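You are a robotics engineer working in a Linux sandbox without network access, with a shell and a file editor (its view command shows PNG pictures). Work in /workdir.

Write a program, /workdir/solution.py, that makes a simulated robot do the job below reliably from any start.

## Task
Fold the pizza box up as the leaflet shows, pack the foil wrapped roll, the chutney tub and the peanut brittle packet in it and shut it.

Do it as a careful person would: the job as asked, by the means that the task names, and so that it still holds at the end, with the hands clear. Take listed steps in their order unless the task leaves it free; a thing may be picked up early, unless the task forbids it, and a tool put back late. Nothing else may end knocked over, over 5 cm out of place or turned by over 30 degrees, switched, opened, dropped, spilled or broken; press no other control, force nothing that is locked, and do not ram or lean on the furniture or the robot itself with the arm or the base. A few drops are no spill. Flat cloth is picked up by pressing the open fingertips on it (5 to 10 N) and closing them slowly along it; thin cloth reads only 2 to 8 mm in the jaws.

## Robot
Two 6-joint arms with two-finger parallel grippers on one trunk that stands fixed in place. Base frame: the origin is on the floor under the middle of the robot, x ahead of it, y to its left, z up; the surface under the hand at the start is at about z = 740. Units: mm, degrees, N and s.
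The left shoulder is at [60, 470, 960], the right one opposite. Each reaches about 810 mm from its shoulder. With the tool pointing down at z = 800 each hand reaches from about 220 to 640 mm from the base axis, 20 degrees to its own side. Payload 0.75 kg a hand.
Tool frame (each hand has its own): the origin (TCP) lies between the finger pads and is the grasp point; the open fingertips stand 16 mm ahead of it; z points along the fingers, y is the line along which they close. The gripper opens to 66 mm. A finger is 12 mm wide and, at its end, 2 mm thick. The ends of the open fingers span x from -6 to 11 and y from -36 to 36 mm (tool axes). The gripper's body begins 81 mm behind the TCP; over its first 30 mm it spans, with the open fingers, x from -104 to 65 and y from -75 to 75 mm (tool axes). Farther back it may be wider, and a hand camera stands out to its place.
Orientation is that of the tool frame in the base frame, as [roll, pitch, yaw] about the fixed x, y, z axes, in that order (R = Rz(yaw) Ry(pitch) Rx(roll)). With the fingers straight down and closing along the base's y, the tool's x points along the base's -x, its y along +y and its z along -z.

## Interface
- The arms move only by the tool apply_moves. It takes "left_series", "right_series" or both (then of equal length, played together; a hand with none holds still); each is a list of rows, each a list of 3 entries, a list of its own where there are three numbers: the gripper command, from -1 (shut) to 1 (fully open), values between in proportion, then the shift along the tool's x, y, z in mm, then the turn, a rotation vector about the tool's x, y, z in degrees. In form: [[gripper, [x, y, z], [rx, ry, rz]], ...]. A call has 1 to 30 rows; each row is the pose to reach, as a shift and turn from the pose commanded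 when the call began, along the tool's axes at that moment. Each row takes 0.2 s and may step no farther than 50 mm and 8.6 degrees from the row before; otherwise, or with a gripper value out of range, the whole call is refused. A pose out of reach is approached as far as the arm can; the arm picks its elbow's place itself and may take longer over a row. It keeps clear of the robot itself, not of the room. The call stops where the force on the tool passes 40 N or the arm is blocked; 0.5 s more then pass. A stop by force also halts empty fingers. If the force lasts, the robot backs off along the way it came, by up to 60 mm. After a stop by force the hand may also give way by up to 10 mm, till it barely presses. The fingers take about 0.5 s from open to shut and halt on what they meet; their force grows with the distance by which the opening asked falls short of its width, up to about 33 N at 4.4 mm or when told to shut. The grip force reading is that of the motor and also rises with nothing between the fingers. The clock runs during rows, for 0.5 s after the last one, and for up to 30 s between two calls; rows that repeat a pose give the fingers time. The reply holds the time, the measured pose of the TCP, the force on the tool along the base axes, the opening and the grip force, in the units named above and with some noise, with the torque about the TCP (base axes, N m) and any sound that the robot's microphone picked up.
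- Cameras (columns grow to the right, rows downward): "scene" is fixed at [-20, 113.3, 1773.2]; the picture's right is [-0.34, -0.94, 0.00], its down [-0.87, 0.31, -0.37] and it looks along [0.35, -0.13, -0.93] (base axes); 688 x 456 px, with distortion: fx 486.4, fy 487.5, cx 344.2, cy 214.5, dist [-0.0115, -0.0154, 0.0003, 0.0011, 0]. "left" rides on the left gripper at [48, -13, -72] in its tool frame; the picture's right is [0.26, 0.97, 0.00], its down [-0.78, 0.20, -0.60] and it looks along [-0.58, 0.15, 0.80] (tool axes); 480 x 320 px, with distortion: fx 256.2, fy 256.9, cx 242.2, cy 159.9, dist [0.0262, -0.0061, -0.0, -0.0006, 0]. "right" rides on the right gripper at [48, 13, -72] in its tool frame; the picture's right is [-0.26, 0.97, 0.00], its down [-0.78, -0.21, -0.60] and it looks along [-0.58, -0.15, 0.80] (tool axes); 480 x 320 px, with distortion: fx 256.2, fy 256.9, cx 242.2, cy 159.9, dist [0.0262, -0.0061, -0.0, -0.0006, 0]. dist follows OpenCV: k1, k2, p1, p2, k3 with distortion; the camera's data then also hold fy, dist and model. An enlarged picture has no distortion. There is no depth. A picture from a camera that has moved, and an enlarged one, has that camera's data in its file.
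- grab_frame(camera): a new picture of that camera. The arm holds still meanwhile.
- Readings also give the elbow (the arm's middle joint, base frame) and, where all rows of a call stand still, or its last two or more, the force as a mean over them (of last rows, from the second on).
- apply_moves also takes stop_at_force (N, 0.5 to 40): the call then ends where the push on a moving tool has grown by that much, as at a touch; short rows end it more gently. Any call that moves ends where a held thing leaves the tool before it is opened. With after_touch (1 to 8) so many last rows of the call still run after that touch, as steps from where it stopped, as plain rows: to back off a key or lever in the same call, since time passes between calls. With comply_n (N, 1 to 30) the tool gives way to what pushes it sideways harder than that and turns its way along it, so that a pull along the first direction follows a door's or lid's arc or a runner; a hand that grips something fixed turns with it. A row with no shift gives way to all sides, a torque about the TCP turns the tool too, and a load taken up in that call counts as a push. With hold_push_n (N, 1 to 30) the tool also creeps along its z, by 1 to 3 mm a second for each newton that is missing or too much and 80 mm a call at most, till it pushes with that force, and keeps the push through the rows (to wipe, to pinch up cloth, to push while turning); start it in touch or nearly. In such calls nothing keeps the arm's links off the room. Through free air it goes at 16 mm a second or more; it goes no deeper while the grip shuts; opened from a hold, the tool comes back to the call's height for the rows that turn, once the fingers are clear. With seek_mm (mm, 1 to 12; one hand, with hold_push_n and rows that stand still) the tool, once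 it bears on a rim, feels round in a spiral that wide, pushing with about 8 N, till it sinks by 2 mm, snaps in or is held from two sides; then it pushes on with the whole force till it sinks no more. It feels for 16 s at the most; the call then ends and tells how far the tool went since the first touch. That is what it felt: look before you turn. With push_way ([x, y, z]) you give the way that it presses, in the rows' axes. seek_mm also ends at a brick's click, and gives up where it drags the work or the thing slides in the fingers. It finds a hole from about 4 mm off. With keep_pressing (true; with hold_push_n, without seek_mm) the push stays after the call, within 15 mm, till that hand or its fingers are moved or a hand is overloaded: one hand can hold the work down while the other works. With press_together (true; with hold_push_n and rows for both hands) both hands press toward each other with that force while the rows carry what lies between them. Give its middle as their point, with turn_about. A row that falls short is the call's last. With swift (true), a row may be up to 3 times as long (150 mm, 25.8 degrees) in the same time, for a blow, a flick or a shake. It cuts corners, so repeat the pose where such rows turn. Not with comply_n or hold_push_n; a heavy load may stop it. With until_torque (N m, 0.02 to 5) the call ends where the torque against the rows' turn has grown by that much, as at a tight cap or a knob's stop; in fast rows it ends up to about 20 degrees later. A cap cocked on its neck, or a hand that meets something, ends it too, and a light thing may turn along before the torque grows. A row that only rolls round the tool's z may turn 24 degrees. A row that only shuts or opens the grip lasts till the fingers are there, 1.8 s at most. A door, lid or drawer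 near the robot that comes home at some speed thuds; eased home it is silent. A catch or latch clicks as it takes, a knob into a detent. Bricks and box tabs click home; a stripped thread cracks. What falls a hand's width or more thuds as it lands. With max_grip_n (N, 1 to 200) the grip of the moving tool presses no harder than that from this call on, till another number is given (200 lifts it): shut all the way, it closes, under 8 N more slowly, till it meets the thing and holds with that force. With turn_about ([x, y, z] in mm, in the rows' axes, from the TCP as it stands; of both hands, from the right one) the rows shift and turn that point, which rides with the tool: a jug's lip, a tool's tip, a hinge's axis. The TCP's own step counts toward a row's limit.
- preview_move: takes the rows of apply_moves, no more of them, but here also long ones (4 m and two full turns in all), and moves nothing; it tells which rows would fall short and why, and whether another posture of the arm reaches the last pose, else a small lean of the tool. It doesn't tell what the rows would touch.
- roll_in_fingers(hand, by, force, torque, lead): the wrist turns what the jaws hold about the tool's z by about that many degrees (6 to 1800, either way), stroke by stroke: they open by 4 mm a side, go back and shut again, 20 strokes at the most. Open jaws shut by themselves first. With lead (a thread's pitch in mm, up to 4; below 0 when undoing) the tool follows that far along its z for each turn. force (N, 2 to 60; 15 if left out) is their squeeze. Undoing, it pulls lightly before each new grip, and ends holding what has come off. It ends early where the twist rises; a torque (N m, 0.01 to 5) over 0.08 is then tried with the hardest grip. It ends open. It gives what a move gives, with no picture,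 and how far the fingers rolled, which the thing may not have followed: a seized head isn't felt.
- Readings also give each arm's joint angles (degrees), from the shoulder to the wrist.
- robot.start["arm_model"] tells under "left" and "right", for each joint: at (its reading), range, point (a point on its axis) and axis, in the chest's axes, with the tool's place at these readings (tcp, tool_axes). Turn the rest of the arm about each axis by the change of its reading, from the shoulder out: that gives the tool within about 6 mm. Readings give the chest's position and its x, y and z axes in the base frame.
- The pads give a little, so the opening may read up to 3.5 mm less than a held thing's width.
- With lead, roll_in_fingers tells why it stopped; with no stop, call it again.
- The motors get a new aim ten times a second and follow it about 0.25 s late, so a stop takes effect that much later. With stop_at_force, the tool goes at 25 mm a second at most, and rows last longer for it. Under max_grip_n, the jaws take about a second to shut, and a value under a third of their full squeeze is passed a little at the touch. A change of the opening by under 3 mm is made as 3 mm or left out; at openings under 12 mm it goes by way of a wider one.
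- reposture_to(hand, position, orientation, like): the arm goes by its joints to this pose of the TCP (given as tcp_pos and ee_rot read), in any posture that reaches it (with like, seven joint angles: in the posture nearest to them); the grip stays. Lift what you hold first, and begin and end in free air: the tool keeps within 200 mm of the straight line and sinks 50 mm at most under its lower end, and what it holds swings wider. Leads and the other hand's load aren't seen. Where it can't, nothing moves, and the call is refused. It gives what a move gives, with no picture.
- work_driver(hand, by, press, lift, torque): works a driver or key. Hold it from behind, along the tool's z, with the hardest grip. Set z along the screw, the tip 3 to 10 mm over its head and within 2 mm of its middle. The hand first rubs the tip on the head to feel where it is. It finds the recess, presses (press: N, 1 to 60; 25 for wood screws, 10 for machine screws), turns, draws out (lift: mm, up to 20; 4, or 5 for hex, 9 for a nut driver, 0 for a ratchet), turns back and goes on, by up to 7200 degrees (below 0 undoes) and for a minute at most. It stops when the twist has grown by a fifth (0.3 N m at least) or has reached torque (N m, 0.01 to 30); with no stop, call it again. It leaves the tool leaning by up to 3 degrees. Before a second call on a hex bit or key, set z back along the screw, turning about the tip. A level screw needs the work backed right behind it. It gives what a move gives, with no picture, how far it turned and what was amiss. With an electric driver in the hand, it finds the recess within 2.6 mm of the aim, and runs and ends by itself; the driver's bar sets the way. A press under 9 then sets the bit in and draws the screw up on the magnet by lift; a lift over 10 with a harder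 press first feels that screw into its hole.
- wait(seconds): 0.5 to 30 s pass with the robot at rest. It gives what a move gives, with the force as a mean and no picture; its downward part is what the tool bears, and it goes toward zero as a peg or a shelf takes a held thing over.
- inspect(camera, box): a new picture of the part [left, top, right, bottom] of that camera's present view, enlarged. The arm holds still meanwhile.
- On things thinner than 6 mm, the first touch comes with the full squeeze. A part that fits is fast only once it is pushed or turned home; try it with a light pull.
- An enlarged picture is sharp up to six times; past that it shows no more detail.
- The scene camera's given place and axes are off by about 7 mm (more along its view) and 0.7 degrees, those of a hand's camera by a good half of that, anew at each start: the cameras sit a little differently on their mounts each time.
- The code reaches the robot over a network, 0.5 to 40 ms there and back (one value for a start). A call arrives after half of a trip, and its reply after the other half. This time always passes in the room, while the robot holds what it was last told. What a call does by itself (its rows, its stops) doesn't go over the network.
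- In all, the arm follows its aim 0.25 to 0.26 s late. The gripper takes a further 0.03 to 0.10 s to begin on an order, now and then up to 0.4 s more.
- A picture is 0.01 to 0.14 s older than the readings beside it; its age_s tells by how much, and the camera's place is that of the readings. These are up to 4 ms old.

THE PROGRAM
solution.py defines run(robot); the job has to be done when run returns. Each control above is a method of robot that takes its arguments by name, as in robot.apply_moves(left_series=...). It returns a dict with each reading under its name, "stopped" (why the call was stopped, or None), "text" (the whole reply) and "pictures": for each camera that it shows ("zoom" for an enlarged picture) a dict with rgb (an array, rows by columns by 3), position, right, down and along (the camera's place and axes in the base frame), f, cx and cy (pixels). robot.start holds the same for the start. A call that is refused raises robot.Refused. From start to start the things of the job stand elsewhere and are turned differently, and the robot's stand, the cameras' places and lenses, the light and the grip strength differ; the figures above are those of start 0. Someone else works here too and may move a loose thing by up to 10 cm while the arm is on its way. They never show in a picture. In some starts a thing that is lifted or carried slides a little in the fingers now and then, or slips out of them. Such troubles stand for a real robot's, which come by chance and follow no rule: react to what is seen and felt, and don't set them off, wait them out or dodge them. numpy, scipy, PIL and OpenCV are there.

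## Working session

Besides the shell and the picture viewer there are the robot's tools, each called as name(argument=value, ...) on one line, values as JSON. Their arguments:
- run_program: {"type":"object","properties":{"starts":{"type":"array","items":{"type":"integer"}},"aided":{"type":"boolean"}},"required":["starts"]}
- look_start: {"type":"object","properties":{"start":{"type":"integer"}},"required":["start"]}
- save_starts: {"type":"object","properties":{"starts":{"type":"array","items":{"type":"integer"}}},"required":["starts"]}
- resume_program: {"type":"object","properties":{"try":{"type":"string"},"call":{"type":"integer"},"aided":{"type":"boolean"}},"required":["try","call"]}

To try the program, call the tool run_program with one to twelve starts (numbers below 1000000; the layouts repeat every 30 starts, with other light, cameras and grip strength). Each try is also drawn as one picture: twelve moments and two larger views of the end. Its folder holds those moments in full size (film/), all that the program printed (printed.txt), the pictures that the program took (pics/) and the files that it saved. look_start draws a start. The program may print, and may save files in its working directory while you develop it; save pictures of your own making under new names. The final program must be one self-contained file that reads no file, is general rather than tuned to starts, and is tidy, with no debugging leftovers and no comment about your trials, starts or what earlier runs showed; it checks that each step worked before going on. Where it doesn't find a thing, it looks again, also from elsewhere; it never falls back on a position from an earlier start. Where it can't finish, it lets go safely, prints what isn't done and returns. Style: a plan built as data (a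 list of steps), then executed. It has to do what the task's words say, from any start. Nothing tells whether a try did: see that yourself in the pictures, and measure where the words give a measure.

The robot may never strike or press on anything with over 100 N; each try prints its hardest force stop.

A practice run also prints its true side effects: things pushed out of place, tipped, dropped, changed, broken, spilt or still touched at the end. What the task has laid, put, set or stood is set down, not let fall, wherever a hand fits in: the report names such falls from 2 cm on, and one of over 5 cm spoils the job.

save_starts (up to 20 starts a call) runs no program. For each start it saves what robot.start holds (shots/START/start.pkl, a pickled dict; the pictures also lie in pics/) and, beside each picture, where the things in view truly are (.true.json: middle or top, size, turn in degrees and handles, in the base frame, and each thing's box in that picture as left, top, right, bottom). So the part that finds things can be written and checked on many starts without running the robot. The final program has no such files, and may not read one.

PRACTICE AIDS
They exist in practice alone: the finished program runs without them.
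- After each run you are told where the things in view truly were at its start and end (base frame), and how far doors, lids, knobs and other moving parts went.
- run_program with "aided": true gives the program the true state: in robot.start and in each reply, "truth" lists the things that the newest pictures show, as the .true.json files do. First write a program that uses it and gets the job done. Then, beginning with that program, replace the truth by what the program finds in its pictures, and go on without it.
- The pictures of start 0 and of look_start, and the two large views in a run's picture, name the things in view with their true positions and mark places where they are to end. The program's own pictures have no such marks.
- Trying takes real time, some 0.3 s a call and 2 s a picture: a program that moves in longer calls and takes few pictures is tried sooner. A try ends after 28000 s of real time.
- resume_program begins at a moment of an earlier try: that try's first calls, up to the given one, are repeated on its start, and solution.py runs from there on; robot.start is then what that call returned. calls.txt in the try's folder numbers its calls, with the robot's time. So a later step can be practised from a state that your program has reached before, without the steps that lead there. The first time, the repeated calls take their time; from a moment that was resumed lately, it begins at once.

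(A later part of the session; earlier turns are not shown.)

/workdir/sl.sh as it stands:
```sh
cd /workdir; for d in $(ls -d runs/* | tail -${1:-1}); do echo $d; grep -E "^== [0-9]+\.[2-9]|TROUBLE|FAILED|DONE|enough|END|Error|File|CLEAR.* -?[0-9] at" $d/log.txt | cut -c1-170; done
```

run_program(starts=[210,211,212,213,214,215,216,217,218,219,220,221], aided=true)

```text
start 210: the program ran to its end; ended at 1855 s after 831 calls; force stops 0; side effects: none; picture: runs/143_start210/film.png
truly, at the start (base frame, mm): pizza box middle [356.0, -111.0, 741.0], turned -177.0 degrees; foil wrapped roll middle [491.0, 125.0, 752.0], turned 137.0 degrees; pizza box inside top [356.0, -113.0, 743.0], turned -177.0 degrees; chutney tub middle [352.0, 148.0, 752.0], turned 148.0 degrees; peanut brittle packet middle [301.0, 288.0, 749.0], turned 51.0 degrees; pizza box front wall middle [350.0, 1.0, 741.0], turned to -0.0 degrees (shut 90.0, open 0.0); pizza box right side middle [249.0, -117.0, 741.0], turned to -0.0 degrees (shut 90.0, open 0.0); pizza box left side middle [463.0, -105.0, 741.0], turned to -0.0 degrees (shut 90.0, open 0.0); pizza box wall top middle [349.0, 30.0, 741.0], turned to -0.0 degrees (shut 90.0, open 0.0); pizza box right front ear middle [243.0, -4.0, 741.0], turned to -0.0 degrees (shut 90.0, open 0.0); pizza box back wall middle [362.0, -223.0, 741.0], turned to -0.0 degrees (shut 90.0, open 0.0); pizza box left front ear middle [457.0, 7.0, 741.0], turned to -0.0 degrees (shut 90.0, open 0.0); pizza box inner wall middle [347.0, 58.0, 741.0], turned to -0.0 degrees (shut 90.0, open 0.0); pizza box right back ear middle [255.0, -228.0, 741.0], turned to 0.0 degrees (shut 90.0, open 0.0); pizza box left back ear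 middle [469.0, -217.0, 741.0], turned to 0.0 degrees (shut 90.0, open 0.0); pizza box lid middle [367.0, -330.0, 741.0], turned to 0.0 degrees (shut 90.0, open 0.0)
truly, at the end (base frame, mm): pizza box middle [381.0, 50.0, 741.0], turned -179.0 degrees; pizza box wall top middle [380.0, 133.0, 792.0], turned to 91.9 degrees (shut 90.0, open 0.0); pizza box right front ear middle [328.0, 133.0, 767.0], turned to 89.6 degrees (shut 90.0, open 0.0); pizza box front wall middle [380.0, 137.0, 767.0], turned to 89.5 degrees (shut 90.0, open 0.0)
truly, parts that move: pizza box front wall turns from 90 (shut) to 0 (open) degrees: -0 at the start, -0.2 to 90.6 on the way, 89.5 at the end; pizza box right side turns from 90 (shut) to 0 (open) degrees: -0 at the start, -0 to 140.1 on the way, 89.5 at the end; pizza box left side turns from 90 (shut) to 0 (open) degrees: -0 at the start, -0 to 139.8 on the way, 89.5 at the end; pizza box wall top turns from 90 (shut) to 0 (open) degrees: -0 at the start, -0.4 to 93.2 on the way, 91.9 at the end; pizza box right front ear turns from 90 (shut) to 0 (open) degrees: -0 at the start, -11.5 to 145.4 on the way, 89.6 at the end; pizza box back wall turns from 90 (shut) to 0 (open) degrees: -0 at the start, -1.2 to 90.5 on the way, 87.5 at the end; pizza box left front ear turns from 90 (shut) to 0 (open) degrees: -0 at the start, -10.8 to 143 on the way, 89.6 at the end; pizza box inner wall turns from 90 (shut) to 0 (open) degrees: -0 at the start, -0 to 139.6 on the way, 88.6 at the end

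start 211: the program ran to its end; ended at 2031 s after 934 calls; force stops 0; side effects: none; picture: runs/143_start211/film.png
truly, at the start (base frame, mm): pizza box middle [364.0, -181.0, 741.0], turned 177.0 degrees; foil wrapped roll middle [472.0, 162.0, 752.0], turned -88.0 degrees; pizza box inside top [364.0, -183.0, 743.0], turned 177.0 degrees; chutney tub middle [500.0, 32.0, 752.0], turned -2.0 degrees; peanut brittle packet middle [233.0, 72.0, 749.0], turned -178.0 degrees; pizza box inner wall middle [372.0, -12.0, 741.0], turned to -0.0 degrees (shut 90.0, open 0.0); pizza box wall top middle [371.0, -40.0, 741.0], turned to -0.0 degrees (shut 90.0, open 0.0); pizza box front wall middle [369.0, -69.0, 741.0], turned to -0.0 degrees (shut 90.0, open 0.0); pizza box right front ear middle [262.0, -64.0, 741.0], turned to -0.0 degrees (shut 90.0, open 0.0); pizza box right side middle [257.0, -176.0, 741.0], turned to -0.0 degrees (shut 90.0, open 0.0); pizza box left front ear middle [476.0, -74.0, 741.0], turned to -0.0 degrees (shut 90.0, open 0.0); pizza box right back ear middle [252.0, -288.0, 741.0], turned to 0.0 degrees (shut 90.0, open 0.0); pizza box back wall middle [358.0, -294.0, 741.0], turned to -0.0 degrees (shut 90.0, open 0.0); pizza box left side middle [471.0, -187.0, 741.0], turned to -0.0 degrees (shut 90.0, open 0.0); pizza box left back ear middle [465.0, -298.0, 741.0], turned to 0.0 degrees (shut 90.0, open 0.0); pizza box lid middle [353.0, -400.0, 741.0], turned to 0.0 degrees (shut 90.0, open 0.0)
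truly, at the end (base frame, mm): pizza box wall top middle [373.0, 126.0, 792.0], turned to 90.7 degrees (shut 90.0, open 0.0); pizza box right front ear middle [320.0, 126.0, 767.0], turned to 89.6 degrees (shut 90.0, open 0.0); pizza box front wall middle [373.0, 129.0, 767.0], turned to 89.5 degrees (shut 90.0, open 0.0)
truly, parts that move: pizza box inner wall turns from 90 (shut) to 0 (open) degrees: -0 at the start, -0 to 143.4 on the way, 89.8 at the end; pizza box wall top turns from 90 (shut) to 0 (open) degrees: -0 at the start, -0.8 to 92 on the way, 90.7 at the end; pizza box front wall turns from 90 (shut) to 0 (open) degrees: -0 at the start, -0.4 to 90.6 on the way, 89.5 at the end; pizza box right front ear turns from 90 (shut) to 0 (open) degrees: -0 at the start, -11.5 to 142.4 on the way, 89.6 at the end; pizza box right side turns from 90 (shut) to 0 (open) degrees: -0 at the start, -0 to 140.2 on the way, 89.3 at the end; pizza box left front ear turns from 90 (shut) to 0 (open) degrees: -0 at the start, -10.9 to 145.9 on the way, 89.6 at the end; pizza box right back ear turns from 90 (shut) to 0 (open) degrees: 0 at the start, -11.5 to 144.9 on the way, 89.5 at the end; pizza box back wall turns from 90 (shut) to 0 (open) degrees: -0 at the start, -1.4 to 90.5 on the way, 87.5 at the end

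start 212: the program ran to its end; ended at 1738 s after 748 calls; force stops 1, the hardest at 40 N; side effects: none; picture: runs/143_start212/film.png
truly, at the start (base frame, mm): pizza box middle [301.0, -276.0, 741.0], turned 173.0 degrees; foil wrapped roll middle [419.0, 8.0, 752.0], turned -118.0 degrees; pizza box inside top [301.0, -278.0, 743.0], turned 173.0 degrees; chutney tub middle [257.0, 2.0, 752.0], turned -86.0 degrees; peanut brittle packet middle [300.0, 86.0, 749.0], turned 60.0 degrees; pizza box front wall middle [314.0, -165.0, 741.0], turned to -0.0 degrees (shut 90.0, open 0.0); pizza box left side middle [408.0, -289.0, 741.0], turned to -0.0 degrees (shut 90.0, open 0.0); pizza box left front ear middle [420.0, -177.0, 741.0], turned to -0.0 degrees (shut 90.0, open 0.0); pizza box wall top middle [317.0, -136.0, 741.0], turned to -0.0 degrees (shut 90.0, open 0.0); pizza box inner wall middle [321.0, -108.0, 741.0], turned to -0.0 degrees (shut 90.0, open 0.0); pizza box right side middle [195.0, -264.0, 741.0], turned to -0.0 degrees (shut 90.0, open 0.0); pizza box back wall middle [288.0, -388.0, 741.0], turned to -0.0 degrees (shut 90.0, open 0.0); pizza box right front ear middle [208.0, -152.0, 741.0], turned to -0.0 degrees (shut 90.0, open 0.0); pizza box left back ear middle [395.0, -400.0, 741.0], turned to 0.0 degrees (shut 90.0, open 0.0); pizza box lid middle [276.0, -494.0, 741.0], turned to 0.0 degrees (shut 90.0, open 0.0); pizza box left lid wing middle [372.0, -509.0, 741.0], turned to 0.0 degrees (shut 90.0, open 0.0)
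truly, at the end (base frame, mm): pizza box middle [387.0, 67.0, 741.0], turned 179.0 degrees; foil wrapped roll middle [419.0, 207.0, 752.0], turned 180.0 degrees; pizza box inside top [387.0, 66.0, 743.0], turned 179.0 degrees; chutney tub middle [280.0, 215.0, 752.0], turned -85.0 degrees; peanut brittle packet middle [537.0, 208.0, 749.0], turned 1.0 degrees; pizza box wall top middle [389.0, 151.0, 793.0], turned to 77.1 degrees (shut 90.0, open 0.0); pizza box right front ear middle [336.0, 152.0, 768.0], turned to 89.8 degrees (shut 90.0, open 0.0); pizza box front wall middle [389.0, 154.0, 767.0], turned to 89.6 degrees (shut 90.0, open 0.0); pizza box inner wall middle [388.0, 147.0, 769.0], turned to 101.9 degrees (shut 90.0, open 0.0); pizza box left front ear middle [441.0, 149.0, 768.0], turned to 89.8 degrees (shut 90.0, open 0.0)
truly, parts that move: pizza box front wall turns from 90 (shut) to 0 (open) degrees: -0 at the start, -0.2 to 90.6 on the way, 89.6 at the end; pizza box left side turns from 90 (shut) to 0 (open) degrees: -0 at the start, -0 to 141.4 on the way, 88.5 at the end; pizza box left front ear turns from 90 (shut) to 0 (open) degrees: -0 at the start, -14 to 143.9 on the way, 89.8 at the end; pizza box wall top turns from 90 (shut) to 0 (open) degrees: -0 at the start, -0.6 to 88.8 on the way, 77.1 at the end; pizza box inner wall turns from 90 (shut) to 0 (open) degrees: -0 at the start, -0 to 142.7 on the way, 101.9 at the end; pizza box right side turns from 90 (shut) to 0 (open) degrees: -0 at the start, -0 to 139.9 on the way, 88.5 at the end; pizza box back wall turns from 90 (shut) to 0 (open) degrees: -0 at the start, -1.1 to 70.8 on the way, 1.3 at the end; pizza box right front ear turns from 90 (shut) to 0 (open) degrees: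 -0 at the start, -10.9 to 143.4 on the way, 89.8 at the end
FAILED lay the lid back on the table

start 213: the program ran to its end; ended at 1945 s after 884 calls; force stops 0; side effects: none; picture: runs/143_start213/film.png
truly, at the start (base frame, mm): pizza box middle [326.0, -250.0, 741.0], turned -177.0 degrees; foil wrapped roll middle [435.0, -7.0, 752.0], turned 173.0 degrees; pizza box inside top [326.0, -251.0, 743.0], turned -177.0 degrees; chutney tub middle [355.0, 228.0, 752.0], turned 129.0 degrees; peanut brittle packet middle [533.0, 137.0, 749.0], turned 122.0 degrees; pizza box front wall middle [321.0, -138.0, 741.0], turned to -0.0 degrees (shut 90.0, open 0.0); pizza box wall top middle [319.0, -109.0, 741.0], turned to -0.0 degrees (shut 90.0, open 0.0); pizza box inner wall middle [318.0, -80.0, 741.0], turned to -0.0 degrees (shut 90.0, open 0.0); pizza box left front ear middle [427.0, -132.0, 741.0], turned to -0.0 degrees (shut 90.0, open 0.0); pizza box right front ear middle [214.0, -143.0, 741.0], turned to -0.0 degrees (shut 90.0, open 0.0); pizza box left side middle [433.0, -244.0, 741.0], turned to -0.0 degrees (shut 90.0, open 0.0); pizza box right side middle [219.0, -255.0, 741.0], turned to -0.0 degrees (shut 90.0, open 0.0); pizza box back wall middle [332.0, -362.0, 741.0], turned to -0.0 degrees (shut 90.0, open 0.0); pizza box left back ear middle [439.0, -356.0, 741.0], turned to 0.0 degrees (shut 90.0, open 0.0); pizza box right back ear middle [225.0, -367.0, 741.0], turned to 0.0 degrees (shut 90.0, open 0.0); pizza box lid middle [337.0, -469.0, 741.0], turned to 0.0 degrees (shut 90.0, open 0.0)
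truly, at the end (base frame, mm): pizza box wall top middle [377.0, 132.0, 792.0], turned to 91.7 degrees (shut 90.0, open 0.0); pizza box front wall middle [377.0, 135.0, 767.0], turned to 89.5 degrees (shut 90.0, open 0.0); drip dish middle [293.0, 872.0, 746.0], turned -90.0 degrees
truly, parts that move: pizza box front wall turns from 90 (shut) to 0 (open) degrees: -0 at the start, -0.2 to 90.6 on the way, 89.5 at the end; pizza box wall top turns from 90 (shut) to 0 (open) degrees: -0 at the start, -0.6 to 91.7 on the way, 91.7 at the end; pizza box inner wall turns from 90 (shut) to 0 (open) degrees: -0 at the start, -0 to 139.5 on the way, 88.8 at the end; pizza box left front ear turns from 90 (shut) to 0 (open) degrees: -0 at the start, -14.6 to 144.6 on the way, 89.6 at the end; pizza box right front ear turns from 90 (shut) to 0 (open) degrees: -0 at the start, -11.1 to 145.3 on the way, 89.6 at the end; pizza box left side turns from 90 (shut) to 0 (open) degrees: -0 at the start, -0 to 141.6 on the way, 89.5 at the end; pizza box right side turns from 90 (shut) to 0 (open) degrees: -0 at the start, -0 to 140 on the way, 89.5 at the end; pizza box back wall turns from 90 (shut) to 0 (open) degrees: -0 at the start, -1.1 to 90.5 on the way, 87.5 at the end

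start 214: the program ran to its end; ended at 1944 s after 848 calls; force stops 1, the hardest at 40 N; side effects: none; picture: runs/143_start214/film.png
truly, at the start (base frame, mm): pizza box middle [395.0, -26.0, 741.0], turned -158.0 degrees; foil wrapped roll middle [476.0, 176.0, 752.0], turned 156.0 degrees; pizza box inside top [396.0, -28.0, 743.0], turned -158.0 degrees; chutney tub middle [561.0, 263.0, 752.0], turned -104.0 degrees; peanut brittle packet middle [408.0, 330.0, 749.0], turned -124.0 degrees; pizza box right side middle [296.0, -66.0, 741.0], turned to -0.0 degrees (shut 90.0, open 0.0); pizza box right front ear middle [254.0, 39.0, 741.0], turned to -0.0 degrees (shut 90.0, open 0.0); pizza box front wall middle [354.0, 78.0, 741.0], turned to -0.0 degrees (shut 90.0, open 0.0); pizza box wall top middle [343.0, 105.0, 741.0], turned to -0.0 degrees (shut 90.0, open 0.0); pizza box inner wall middle [332.0, 132.0, 741.0], turned to -0.0 degrees (shut 90.0, open 0.0); pizza box right back ear middle [337.0, -169.0, 741.0], turned to 0.0 degrees (shut 90.0, open 0.0); pizza box left front ear middle [453.0, 118.0, 741.0], turned to -0.0 degrees (shut 90.0, open 0.0); pizza box back wall middle [437.0, -130.0, 741.0], turned to -0.0 degrees (shut 90.0, open 0.0); pizza box left side middle [495.0, 14.0, 741.0], turned to -0.0 degrees (shut 90.0, open 0.0); pizza box left back ear middle [536.0, -90.0, 741.0], turned to 0.0 degrees (shut 90.0, open 0.0); pizza box right lid wing middle [387.0, -269.0, 741.0], turned to 0.0 degrees (shut 90.0, open 0.0)
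truly, at the end (base frame, mm): pizza box middle [369.0, 42.0, 741.0], turned 178.0 degrees; pizza box wall top middle [372.0, 125.0, 792.0], turned to 91.9 degrees (shut 90.0, open 0.0); pizza box right front ear middle [319.0, 127.0, 767.0], turned to 89.6 degrees (shut 90.0, open 0.0); pizza box front wall middle [372.0, 128.0, 767.0], turned to 89.5 degrees (shut 90.0, open 0.0)
truly, parts that move: pizza box right side turns from 90 (shut) to 0 (open) degrees: -0 at the start, -0 to 141.8 on the way, 89.4 at the end; pizza box right front ear turns from 90 (shut) to 0 (open) degrees: -0 at the start, -15 to 143.9 on the way, 89.6 at the end; pizza box front wall turns from 90 (shut) to 0 (open) degrees: -0 at the start, -0.2 to 90.6 on the way, 89.5 at the end; pizza box wall top turns from 90 (shut) to 0 (open) degrees: -0 at the start, -0.5 to 94.4 on the way, 91.9 at the end; pizza box inner wall turns from 90 (shut) to 0 (open) degrees: -0 at the start, -0 to 142.2 on the way, 88.6 at the end; pizza box right back ear turns from 90 (shut) to 0 (open) degrees: 0 at the start, -14.9 to 142.7 on the way, 89.4 at the end; pizza box left front ear turns from 90 (shut) to 0 (open) degrees: -0 at the start, -12.3 to 145.5 on the way, 89.6 at the end; pizza box back wall turns from 90 (shut) to 0 (open) degrees: -0 at the start, -1.5 to 90.5 on the way, 87.5 at the end

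start 215: the program ran to its end; ended at 1920 s after 848 calls; force stops 0; side effects: none; picture: runs/143_start215/film.png
truly, at the start (base frame, mm): pizza box middle [360.0, -133.0, 741.0], turned -157.0 degrees; foil wrapped roll middle [238.0, 164.0, 752.0], turned 86.0 degrees; pizza box inside top [361.0, -135.0, 743.0], turned -157.0 degrees; chutney tub middle [522.0, 68.0, 752.0], turned 86.0 degrees; peanut brittle packet middle [430.0, 229.0, 749.0], turned -8.0 degrees; pizza box inner wall middle [293.0, 22.0, 741.0], turned to -0.0 degrees (shut 90.0, open 0.0); pizza box wall top middle [305.0, -4.0, 741.0], turned to -0.0 degrees (shut 90.0, open 0.0); pizza box left front ear middle [414.0, 12.0, 741.0], turned to -0.0 degrees (shut 90.0, open 0.0); pizza box front wall middle [316.0, -30.0, 741.0], turned to -0.0 degrees (shut 90.0, open 0.0); pizza box right side middle [262.0, -176.0, 741.0], turned to -0.0 degrees (shut 90.0, open 0.0); pizza box right front ear middle [218.0, -72.0, 741.0], turned to -0.0 degrees (shut 90.0, open 0.0); pizza box back wall middle [405.0, -237.0, 741.0], turned to -0.0 degrees (shut 90.0, open 0.0); pizza box left side middle [459.0, -91.0, 741.0], turned to -0.0 degrees (shut 90.0, open 0.0); pizza box right back ear middle [306.0, -278.0, 741.0], turned to 0.0 degrees (shut 90.0, open 0.0); pizza box left back ear middle [503.0, -194.0, 741.0], turned to 0.0 degrees (shut 90.0, open 0.0); pizza box lid middle [447.0, -335.0, 741.0], turned to 0.0 degrees (shut 90.0, open 0.0)
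truly, at the end (base frame, mm): pizza box middle [369.0, 48.0, 741.0], turned 180.0 degrees; pizza box wall top middle [370.0, 131.0, 792.0], turned to 91.8 degrees (shut 90.0, open 0.0); pizza box front wall middle [370.0, 135.0, 767.0], turned to 89.5 degrees (shut 90.0, open 0.0)
truly, parts that move: pizza box inner wall turns from 90 (shut) to 0 (open) degrees: -0 at the start, -0 to 144.2 on the way, 88.7 at the end; pizza box wall top turns from 90 (shut) to 0 (open) degrees: -0 at the start, -0.6 to 94 on the way, 91.8 at the end; pizza box left front ear turns from 90 (shut) to 0 (open) degrees: -0 at the start, -11.2 to 144.5 on the way, 89.6 at the end; pizza box front wall turns from 90 (shut) to 0 (open) degrees: -0 at the start, -0.2 to 90.6 on the way, 89.5 at the end; pizza box right side turns from 90 (shut) to 0 (open) degrees: -0 at the start, -0 to 141.5 on the way, 89.5 at the end; pizza box right front ear turns from 90 (shut) to 0 (open) degrees: -0 at the start, -14.2 to 143.8 on the way, 89.6 at the end; pizza box back wall turns from 90 (shut) to 0 (open) degrees: -0 at the start, -1.2 to 90.5 on the way, 87.8 at the end; pizza box left side turns from 90 (shut) to 0 (open) degrees: -0 at the start, -0 to 140 on the way, 89.5 at the end

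start 216: the program ran to its end; ended at 2037 s after 913 calls; force stops 0; side effects: none; picture: runs/143_start216/film.png
truly, at the start (base frame, mm): pizza box middle [445.0, -153.0, 741.0], turned 171.0 degrees; foil wrapped roll middle [532.0, 95.0, 752.0], turned 56.0 degrees; pizza box inside top [445.0, -154.0, 743.0], turned 171.0 degrees; chutney tub middle [352.0, 74.0, 752.0], turned -47.0 degrees; peanut brittle packet middle [390.0, 207.0, 749.0], turned -50.0 degrees; pizza box right side middle [339.0, -137.0, 741.0], turned to -0.0 degrees (shut 90.0, open 0.0); pizza box right front ear middle [356.0, -25.0, 741.0], turned to -0.0 degrees (shut 90.0, open 0.0); pizza box inner wall middle [471.0, 15.0, 741.0], turned to -0.0 degrees (shut 90.0, open 0.0); pizza box front wall middle [462.0, -42.0, 741.0], turned to -0.0 degrees (shut 90.0, open 0.0); pizza box wall top middle [466.0, -13.0, 741.0], turned to -0.0 degrees (shut 90.0, open 0.0); pizza box right back ear middle [322.0, -247.0, 741.0], turned to 0.0 degrees (shut 90.0, open 0.0); pizza box back wall middle [428.0, -264.0, 741.0], turned to -0.0 degrees (shut 90.0, open 0.0); pizza box left side middle [551.0, -169.0, 741.0], turned to -0.0 degrees (shut 90.0, open 0.0); pizza box left front ear middle [568.0, -58.0, 741.0], turned to -0.0 degrees (shut 90.0, open 0.0); pizza box right lid wing middle [316.0, -358.0, 741.0], turned to 0.0 degrees (shut 90.0, open 0.0); pizza box left back ear middle [534.0, -279.0, 741.0], turned to 0.0 degrees (shut 90.0, open 0.0)
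truly, at the end (base frame, mm): pizza box wall top middle [371.0, 134.0, 792.0], turned to 93.7 degrees (shut 90.0, open 0.0); pizza box right front ear middle [319.0, 134.0, 767.0], turned to 89.6 degrees (shut 90.0, open 0.0); pizza box front wall middle [371.0, 137.0, 767.0], turned to 89.5 degrees (shut 90.0, open 0.0); pizza box inner wall middle [371.0, 130.0, 767.0], turned to 86.8 degrees (shut 90.0, open 0.0); pizza box lid flap middle [371.0, 126.0, 770.0], turned to 85.4 degrees (shut 90.0, open 0.0)
truly, parts that move: pizza box right side turns from 90 (shut) to 0 (open) degrees: -0 at the start, -0 to 141.4 on the way, 89.7 at the end; pizza box right front ear turns from 90 (shut) to 0 (open) degrees: -0 at the start, -14.2 to 144.4 on the way, 89.6 at the end; pizza box inner wall turns from 90 (shut) to 0 (open) degrees: -0 at the start, -0 to 140.9 on the way, 86.8 at the end; pizza box front wall turns from 90 (shut) to 0 (open) degrees: -0 at the start, -0.3 to 90.6 on the way, 89.5 at the end; pizza box wall top turns from 90 (shut) to 0 (open) degrees: -0 at the start, -0.8 to 94 on the way, 93.7 at the end; pizza box right back ear turns from 90 (shut) to 0 (open) degrees: 0 at the start, -14.1 to 145.9 on the way, 89.5 at the end; pizza box back wall turns from 90 (shut) to 0 (open) degrees: -0 at the start, -1 to 90.5 on the way, 88 at the end; pizza box left side turns from 90 (shut) to 0 (open) degrees: -0 at the start, -0 to 140.9 on the way, 89.7 at the end

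start 217: the program ran to its end; ended at 1950 s after 885 calls; force stops 1, the hardest at 40 N; side effects: none; picture: runs/143_start217/film.png
truly, at the start (base frame, mm): pizza box middle [381.0, -192.0, 741.0], turned 150.0 degrees; foil wrapped roll middle [437.0, 108.0, 752.0], turned 105.0 degrees; pizza box inside top [380.0, -193.0, 743.0], turned 150.0 degrees; chutney tub middle [355.0, 216.0, 752.0], turned 121.0 degrees; peanut brittle packet middle [298.0, 75.0, 749.0], turned 148.0 degrees; pizza box right side middle [288.0, -137.0, 741.0], turned to -0.0 degrees (shut 90.0, open 0.0); pizza box right front ear middle [345.0, -40.0, 741.0], turned to -0.0 degrees (shut 90.0, open 0.0); pizza box right back ear middle [232.0, -234.0, 741.0], turned to 0.0 degrees (shut 90.0, open 0.0); pizza box back wall middle [324.0, -288.0, 741.0], turned to -0.0 degrees (shut 90.0, open 0.0); pizza box front wall middle [437.0, -95.0, 741.0], turned to -0.0 degrees (shut 90.0, open 0.0); pizza box inner wall middle [466.0, -45.0, 741.0], turned to -0.0 degrees (shut 90.0, open 0.0); pizza box wall top middle [452.0, -70.0, 741.0], turned to -0.0 degrees (shut 90.0, open 0.0); pizza box left side middle [473.0, -246.0, 741.0], turned to -0.0 degrees (shut 90.0, open 0.0); pizza box left back ear middle [416.0, -342.0, 741.0], turned to 0.0 degrees (shut 90.0, open 0.0); pizza box right lid wing middle [185.0, -335.0, 741.0], turned to 0.0 degrees (shut 90.0, open 0.0); pizza box lid middle [270.0, -381.0, 741.0], turned to 0.0 degrees (shut 90.0, open 0.0)
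truly, at the end (base frame, mm): pizza box middle [371.0, 46.0, 741.0], turned -180.0 degrees; pizza box wall top middle [371.0, 130.0, 793.0], turned to 90.2 degrees (shut 90.0, open 0.0); pizza box right front ear middle [319.0, 129.0, 767.0], turned to 89.6 degrees (shut 90.0, open 0.0); pizza box front wall middle [371.0, 133.0, 767.0], turned to 89.5 degrees (shut 90.0, open 0.0)
truly, parts that move: pizza box right side turns from 90 (shut) to 0 (open) degrees: -0 at the start, -0 to 138.8 on the way, 89.3 at the end; pizza box right front ear turns from 90 (shut) to 0 (open) degrees: -0 at the start, -8.8 to 143.1 on the way, 89.6 at the end; pizza box right back ear turns from 90 (shut) to 0 (open) degrees: 0 at the start, -8.7 to 148.5 on the way, 89.4 at the end; pizza box back wall turns from 90 (shut) to 0 (open) degrees: -0 at the start, -1.1 to 90.5 on the way, 87.5 at the end; pizza box front wall turns from 90 (shut) to 0 (open) degrees: -0 at the start, -0.2 to 90.7 on the way, 89.5 at the end; pizza box inner wall turns from 90 (shut) to 0 (open) degrees: -0 at the start, -0 to 144.7 on the way, 90.2 at the end; pizza box wall top turns from 90 (shut) to 0 (open) degrees: -0 at the start, -0.5 to 91.9 on the way, 90.2 at the end; pizza box left side turns from 90 (shut) to 0 (open) degrees: -0 at the start, -0 to 140.7 on the way, 89.3 at the end

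start 218: the program ran to its end; ended at 2093 s after 972 calls; force stops 0; side effects: none; picture: runs/143_start218/film.png
truly, at the start (base frame, mm): pizza box middle [357.0, -74.0, 741.0], turned -172.0 degrees; foil wrapped roll middle [578.0, 120.0, 752.0], turned 4.0 degrees; pizza box inside top [358.0, -76.0, 743.0], turned -172.0 degrees; chutney tub middle [468.0, 161.0, 752.0], turned -41.0 degrees; peanut brittle packet middle [299.0, 203.0, 749.0], turned -84.0 degrees; pizza box inner wall middle [333.0, 93.0, 741.0], turned to -0.0 degrees (shut 90.0, open 0.0); pizza box right side middle [251.0, -90.0, 741.0], turned to -0.0 degrees (shut 90.0, open 0.0); pizza box back wall middle [373.0, -186.0, 741.0], turned to -0.0 degrees (shut 90.0, open 0.0); pizza box wall top middle [337.0, 65.0, 741.0], turned to -0.0 degrees (shut 90.0, open 0.0); pizza box left side middle [463.0, -59.0, 741.0], turned to -0.0 degrees (shut 90.0, open 0.0); pizza box front wall middle [341.0, 37.0, 741.0], turned to -0.0 degrees (shut 90.0, open 0.0); pizza box right back ear middle [267.0, -200.0, 741.0], turned to 0.0 degrees (shut 90.0, open 0.0); pizza box right front ear middle [235.0, 22.0, 741.0], turned to -0.0 degrees (shut 90.0, open 0.0); pizza box left back ear middle [479.0, -170.0, 741.0], turned to 0.0 degrees (shut 90.0, open 0.0); pizza box left front ear middle [447.0, 52.0, 741.0], turned to -0.0 degrees (shut 90.0, open 0.0); pizza box lid middle [389.0, -291.0, 741.0], turned to 0.0 degrees (shut 90.0, open 0.0)
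truly, at the end (base frame, mm): pizza box middle [373.0, 50.0, 741.0], turned -179.0 degrees; pizza box wall top middle [371.0, 134.0, 793.0], turned to 89.7 degrees (shut 90.0, open 0.0); pizza box front wall middle [371.0, 137.0, 767.0], turned to 89.5 degrees (shut 90.0, open 0.0); pizza box inner wall middle [371.0, 131.0, 767.0], turned to 90.7 degrees (shut 90.0, open 0.0); pizza box lid flap middle [371.0, 126.0, 771.0], turned to 86.3 degrees (shut 90.0, open 0.0)
truly, parts that move: pizza box inner wall turns from 90 (shut) to 0 (open) degrees: -0 at the start, -0 to 141.8 on the way, 90.7 at the end; pizza box right side turns from 90 (shut) to 0 (open) degrees: -0 at the start, -0 to 141.1 on the way, 89.3 at the end; pizza box back wall turns from 90 (shut) to 0 (open) degrees: -0 at the start, -1.3 to 90.5 on the way, 88.8 at the end; pizza box wall top turns from 90 (shut) to 0 (open) degrees: -0 at the start, -0.8 to 91 on the way, 89.7 at the end; pizza box left side turns from 90 (shut) to 0 (open) degrees: -0 at the start, -0 to 138.9 on the way, 89.3 at the end; pizza box front wall turns from 90 (shut) to 0 (open) degrees: -0 at the start, -0.2 to 90.5 on the way, 89.5 at the end; pizza box right back ear turns from 90 (shut) to 0 (open) degrees: 0 at the start, -13.4 to 146 on the way, 89.5 at the end; pizza box right front ear turns from 90 (shut) to 0 (open) degrees: -0 at the start, -13.5 to 143.7 on the way, 89.6 at the end

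start 219: the program ran to its end; ended at 1826 s after 800 calls; force stops 0; side effects: none; picture: runs/143_start219/film.png
truly, at the start (base frame, mm): pizza box middle [277.0, -153.0, 741.0], turned -171.0 degrees; foil wrapped roll middle [505.0, 10.0, 752.0], turned -13.0 degrees; pizza box inside top [277.0, -155.0, 743.0], turned -171.0 degrees; chutney tub middle [289.0, 113.0, 752.0], turned 10.0 degrees; peanut brittle packet middle [394.0, 191.0, 749.0], turned -137.0 degrees; pizza box left back ear middle [400.0, -248.0, 741.0], turned to 0.0 degrees (shut 90.0, open 0.0); pizza box left lid wing middle [406.0, -359.0, 741.0], turned to 0.0 degrees (shut 90.0, open 0.0); pizza box left side middle [383.0, -137.0, 741.0], turned to -0.0 degrees (shut 90.0, open 0.0); pizza box back wall middle [294.0, -264.0, 741.0], turned to -0.0 degrees (shut 90.0, open 0.0); pizza box lid middle [310.0, -370.0, 741.0], turned to 0.0 degrees (shut 90.0, open 0.0); pizza box left front ear middle [366.0, -26.0, 741.0], turned to -0.0 degrees (shut 90.0, open 0.0); pizza box inner wall middle [251.0, 14.0, 741.0], turned to -0.0 degrees (shut 90.0, open 0.0); leaflet middle [700.0, -159.0, 873.0], turned -92.0 degrees; pizza box wall top middle [256.0, -14.0, 741.0], turned to -0.0 degrees (shut 90.0, open 0.0); pizza box lid flap middle [326.0, -471.0, 741.0], turned to 0.0 degrees (shut 90.0, open 0.0); pizza box right back ear middle [188.0, -280.0, 741.0], turned to 0.0 degrees (shut 90.0, open 0.0)
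truly, at the end (base frame, mm): pizza box middle [376.0, 46.0, 741.0], turned -180.0 degrees; pizza box wall top middle [376.0, 129.0, 792.0], turned to 91.7 degrees (shut 90.0, open 0.0); pizza box right front ear middle [324.0, 129.0, 767.0], turned to 89.6 degrees (shut 90.0, open 0.0); pizza box front wall middle [376.0, 133.0, 767.0], turned to 89.5 degrees (shut 90.0, open 0.0)
truly, parts that move: pizza box left back ear turns from 90 (shut) to 0 (open) degrees: 0 at the start, -10.6 to 145.7 on the way, 89.4 at the end; pizza box left lid wing turns from 90 (shut) to 0 (open) degrees: 0 at the start, 0 to 157.5 on the way, 91.9 at the end; pizza box left side turns from 90 (shut) to 0 (open) degrees: -0 at the start, -0 to 139.8 on the way, 89.5 at the end; pizza box back wall turns from 90 (shut) to 0 (open) degrees: -0 at the start, -1.2 to 90.5 on the way, 87.5 at the end; pizza box lid turns from 90 (shut) to 0 (open) degrees: 0 at the start, -0.3 to 92.4 on the way, 92.4 at the end; pizza box left front ear turns from 90 (shut) to 0 (open) degrees: -0 at the start, -10.7 to 146 on the way, 89.6 at the end; pizza box inner wall turns from 90 (shut) to 0 (open) degrees: -0 at the start, -0 to 141.4 on the way, 88.8 at the end; pizza box wall top turns from 90 (shut) to 0 (open) degrees: -0 at the start, -0.6 to 92.6 on the way, 91.7 at the end

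start 220: the program ran to its end; ended at 1905 s after 869 calls; force stops 0; side effects: none; picture: runs/143_start220/film.png
truly, at the start (base frame, mm): pizza box middle [451.0, -312.0, 741.0], turned 175.0 degrees; foil wrapped roll middle [543.0, 10.0, 752.0], turned -71.0 degrees; pizza box inside top [451.0, -314.0, 743.0], turned 175.0 degrees; chutney tub middle [329.0, -65.0, 752.0], turned 83.0 degrees; peanut brittle packet middle [321.0, 198.0, 749.0], turned -89.0 degrees; pizza box right back ear middle [335.0, -415.0, 741.0], turned to 0.0 degrees (shut 90.0, open 0.0); pizza box back wall middle [442.0, -424.0, 741.0], turned to -0.0 degrees (shut 90.0, open 0.0); pizza box right side middle [344.0, -303.0, 741.0], turned to -0.0 degrees (shut 90.0, open 0.0); pizza box right lid wing middle [336.0, -526.0, 741.0], turned to 0.0 degrees (shut 90.0, open 0.0); pizza box lid middle [433.0, -531.0, 741.0], turned to 0.0 degrees (shut 90.0, open 0.0); pizza box right front ear middle [354.0, -191.0, 741.0], turned to -0.0 degrees (shut 90.0, open 0.0); pizza box left back ear middle [548.0, -433.0, 741.0], turned to 0.0 degrees (shut 90.0, open 0.0); pizza box left side middle [558.0, -321.0, 741.0], turned to -0.0 degrees (shut 90.0, open 0.0); pizza box inner wall middle [465.0, -143.0, 741.0], turned to -0.0 degrees (shut 90.0, open 0.0); pizza box front wall middle [460.0, -200.0, 741.0], turned to -0.0 degrees (shut 90.0, open 0.0); pizza box left lid wing middle [529.0, -542.0, 741.0], turned to 0.0 degrees (shut 90.0, open 0.0)
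truly, at the end (base frame, mm): pizza box middle [367.0, 52.0, 741.0], turned -180.0 degrees; pizza box wall top middle [367.0, 135.0, 792.0], turned to 91.3 degrees (shut 90.0, open 0.0); pizza box front wall middle [367.0, 139.0, 767.0], turned to 89.5 degrees (shut 90.0, open 0.0); pizza box inner wall middle [367.0, 132.0, 767.0], turned to 89.2 degrees (shut 90.0, open 0.0); pizza box lid flap middle [367.0, 127.0, 771.0], turned to 85.8 degrees (shut 90.0, open 0.0)
truly, parts that move: pizza box right back ear turns from 90 (shut) to 0 (open) degrees: 0 at the start, -16.1 to 147.3 on the way, 89.4 at the end; pizza box back wall turns from 90 (shut) to 0 (open) degrees: -0 at the start, -1.6 to 90.5 on the way, 87.5 at the end; pizza box right side turns from 90 (shut) to 0 (open) degrees: -0 at the start, -0 to 142.1 on the way, 89.4 at the end; pizza box right lid wing turns from 90 (shut) to 0 (open) degrees: 0 at the start, 0 to 160.6 on the way, 89.1 at the end; pizza box lid turns from 90 (shut) to 0 (open) degrees: 0 at the start, -1.6 to 92.6 on the way, 92.6 at the end; pizza box right front ear turns from 90 (shut) to 0 (open) degrees: -0 at the start, -16.1 to 142.4 on the way, 89.6 at the end; pizza box left back ear turns from 90 (shut) to 0 (open) degrees: 0 at the start, -14.3 to 144.3 on the way, 89.4 at the end; pizza box left side turns from 90 (shut) to 0 (open) degrees: -0 at the start, -0 to 141.5 on the way, 89.4 at the end

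start 221: the program ran to its end; ended at 1856 s after 838 calls; force stops 0; side effects: none; picture: runs/143_start221/film.png
truly, at the start (base frame, mm): pizza box middle [383.0, -116.0, 741.0], turned 176.0 degrees; foil wrapped roll middle [588.0, 205.0, 752.0], turned 161.0 degrees; pizza box inside top [383.0, -118.0, 743.0], turned 176.0 degrees; chutney tub middle [416.0, 208.0, 752.0], turned -101.0 degrees; peanut brittle packet middle [579.0, 107.0, 749.0], turned 173.0 degrees; pizza box right side middle [276.0, -109.0, 741.0], turned to -0.0 degrees (shut 90.0, open 0.0); pizza box right back ear middle [269.0, -220.0, 741.0], turned to 0.0 degrees (shut 90.0, open 0.0); pizza box back wall middle [375.0, -228.0, 741.0], turned to -0.0 degrees (shut 90.0, open 0.0); pizza box right front ear middle [284.0, 3.0, 741.0], turned to -0.0 degrees (shut 90.0, open 0.0); pizza box front wall middle [390.0, -4.0, 741.0], turned to -0.0 degrees (shut 90.0, open 0.0); pizza box left side middle [490.0, -123.0, 741.0], turned to -0.0 degrees (shut 90.0, open 0.0); pizza box wall top middle [392.0, 25.0, 741.0], turned to -0.0 degrees (shut 90.0, open 0.0); pizza box left back ear middle [482.0, -235.0, 741.0], turned to 0.0 degrees (shut 90.0, open 0.0); pizza box inner wall middle [394.0, 53.0, 741.0], turned to -0.0 degrees (shut 90.0, open 0.0); pizza box right lid wing middle [271.0, -332.0, 741.0], turned to 0.0 degrees (shut 90.0, open 0.0); pizza box lid middle [368.0, -335.0, 741.0], turned to 0.0 degrees (shut 90.0, open 0.0)
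truly, at the end (base frame, mm): pizza box wall top middle [371.0, 131.0, 792.0], turned to 93.9 degrees (shut 90.0, open 0.0); pizza box right front ear middle [319.0, 131.0, 767.0], turned to 89.6 degrees (shut 90.0, open 0.0); pizza box front wall middle [371.0, 134.0, 767.0], turned to 89.5 degrees (shut 90.0, open 0.0)
truly, parts that move: pizza box right side turns from 90 (shut) to 0 (open) degrees: -0 at the start, -0 to 140.8 on the way, 89.7 at the end; pizza box right back ear turns from 90 (shut) to 0 (open) degrees: 0 at the start, -12.8 to 147.3 on the way, 89.4 at the end; pizza box back wall turns from 90 (shut) to 0 (open) degrees: -0 at the start, -1.3 to 90.5 on the way, 87.5 at the end; pizza box right front ear turns from 90 (shut) to 0 (open) degrees: -0 at the start, -12.9 to 143.3 on the way, 89.6 at the end; pizza box front wall turns from 90 (shut) to 0 (open) degrees: -0 at the start, -0.2 to 90.6 on the way, 89.5 at the end; pizza box left side turns from 90 (shut) to 0 (open) degrees: -0 at the start, -0 to 142.4 on the way, 89.7 at the end; pizza box wall top turns from 90 (shut) to 0 (open) degrees: -0 at the start, -0.4 to 93.9 on the way, 93.9 at the end; pizza box left back ear turns from 90 (shut) to 0 (open) degrees: 0 at the start, -17 to 145.2 on the way, 89.4 at the end
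```

```bash
cd /workdir && sh sl.sh 12 | cut -c1-130
```

```text
runs/143_start210
TROUBLE 749 the fingers missed the peanut brittle packet
== 26.2 pack the peanut brittle packet (call 752, 1688s)
DONE call 831
END sim 1855.3 real 972 cpu 43
runs/143_start211
DONE call 934
END sim 2031.1 real 1025 cpu 45
runs/143_start212
== 9.2 fold the far side up (call 358, 740s)
== 17.2 fold the back wall up (call 682, 1541s)
== 18.2 lay the lid back on the table (call 715, 1641s)
TROUBLE 723 stopped in row 14 (right hand): the force on the tool passed its limit at 40 N (the readings are from after the stop)
== 18.3 lay the lid back on the table (call 729, 1683s)
FAILED lay the lid back on the table it did not come out right
END sim 1737.8 real 872 cpu 38
runs/143_start213
TROUBLE 55 the fingers missed the peanut brittle packet
== 4.2 put the peanut brittle packet out of the way (call 59, 112s)
TROUBLE 800 stopped in row 6 (left hand): the held thing left the tool
== 26.2 pack the peanut brittle packet (call 804, 1777s)
DONE call 884
END sim 1945.3 real 1022 cpu 43
runs/143_start214
TROUBLE 62 stopped in row 15 (right hand): the force on the tool passed its limit at 40 N (the readings are from after the stop)
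== 5.2 slide the blank into place (call 65, 147s)
DONE call 848
END sim 1944.3 real 1027 cpu 44
runs/143_start215
DONE call 848
END sim 1920.2 real 1029 cpu 45
runs/143_start216
TROUBLE 38 stopped in row 4 (left hand): the held thing left the tool
== 2.2 put the foil wrapped roll out of the way (call 41, 72s)
TROUBLE 84 the fingers missed the peanut brittle packet
== 4.2 put the peanut brittle packet out of the way (call 88, 158s)
== 18.2 lay the lid back on the table (call 578, 1293s)
DONE call 913
END sim 2037.3 real 1059 cpu 46
runs/143_start217
TROUBLE 79 stopped in row 18 (right hand): the force on the tool passed its limit at 40 N (the readings are from after the stop)
== 5.2 slide the blank into place (call 83, 169s)
DONE call 885
END sim 1950.1 real 1026 cpu 45
runs/143_start218
TROUBLE 56 the fingers missed the chutney tub
== 3.2 put the chutney tub out of the way (call 59, 100s)
== 9.2 fold the far side up (call 313, 601s)
DONE call 972
END sim 2093.2 real 1063 cpu 47
runs/143_start219
DONE call 800
END sim 1825.9 real 939 cpu 41
runs/143_start220
TROUBLE 37 the fingers missed the foil wrapped roll
== 2.2 put the foil wrapped roll out of the way (call 41, 74s)
DONE call 869
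END sim 1904.6 real 969 cpu 43
runs/143_start221
TROUBLE 37 the fingers missed the foil wrapped roll
== 2.2 put the foil wrapped roll out of the way (call 41, 76s)
DONE call 838
END sim 1855.7 real 973 cpu 42
```

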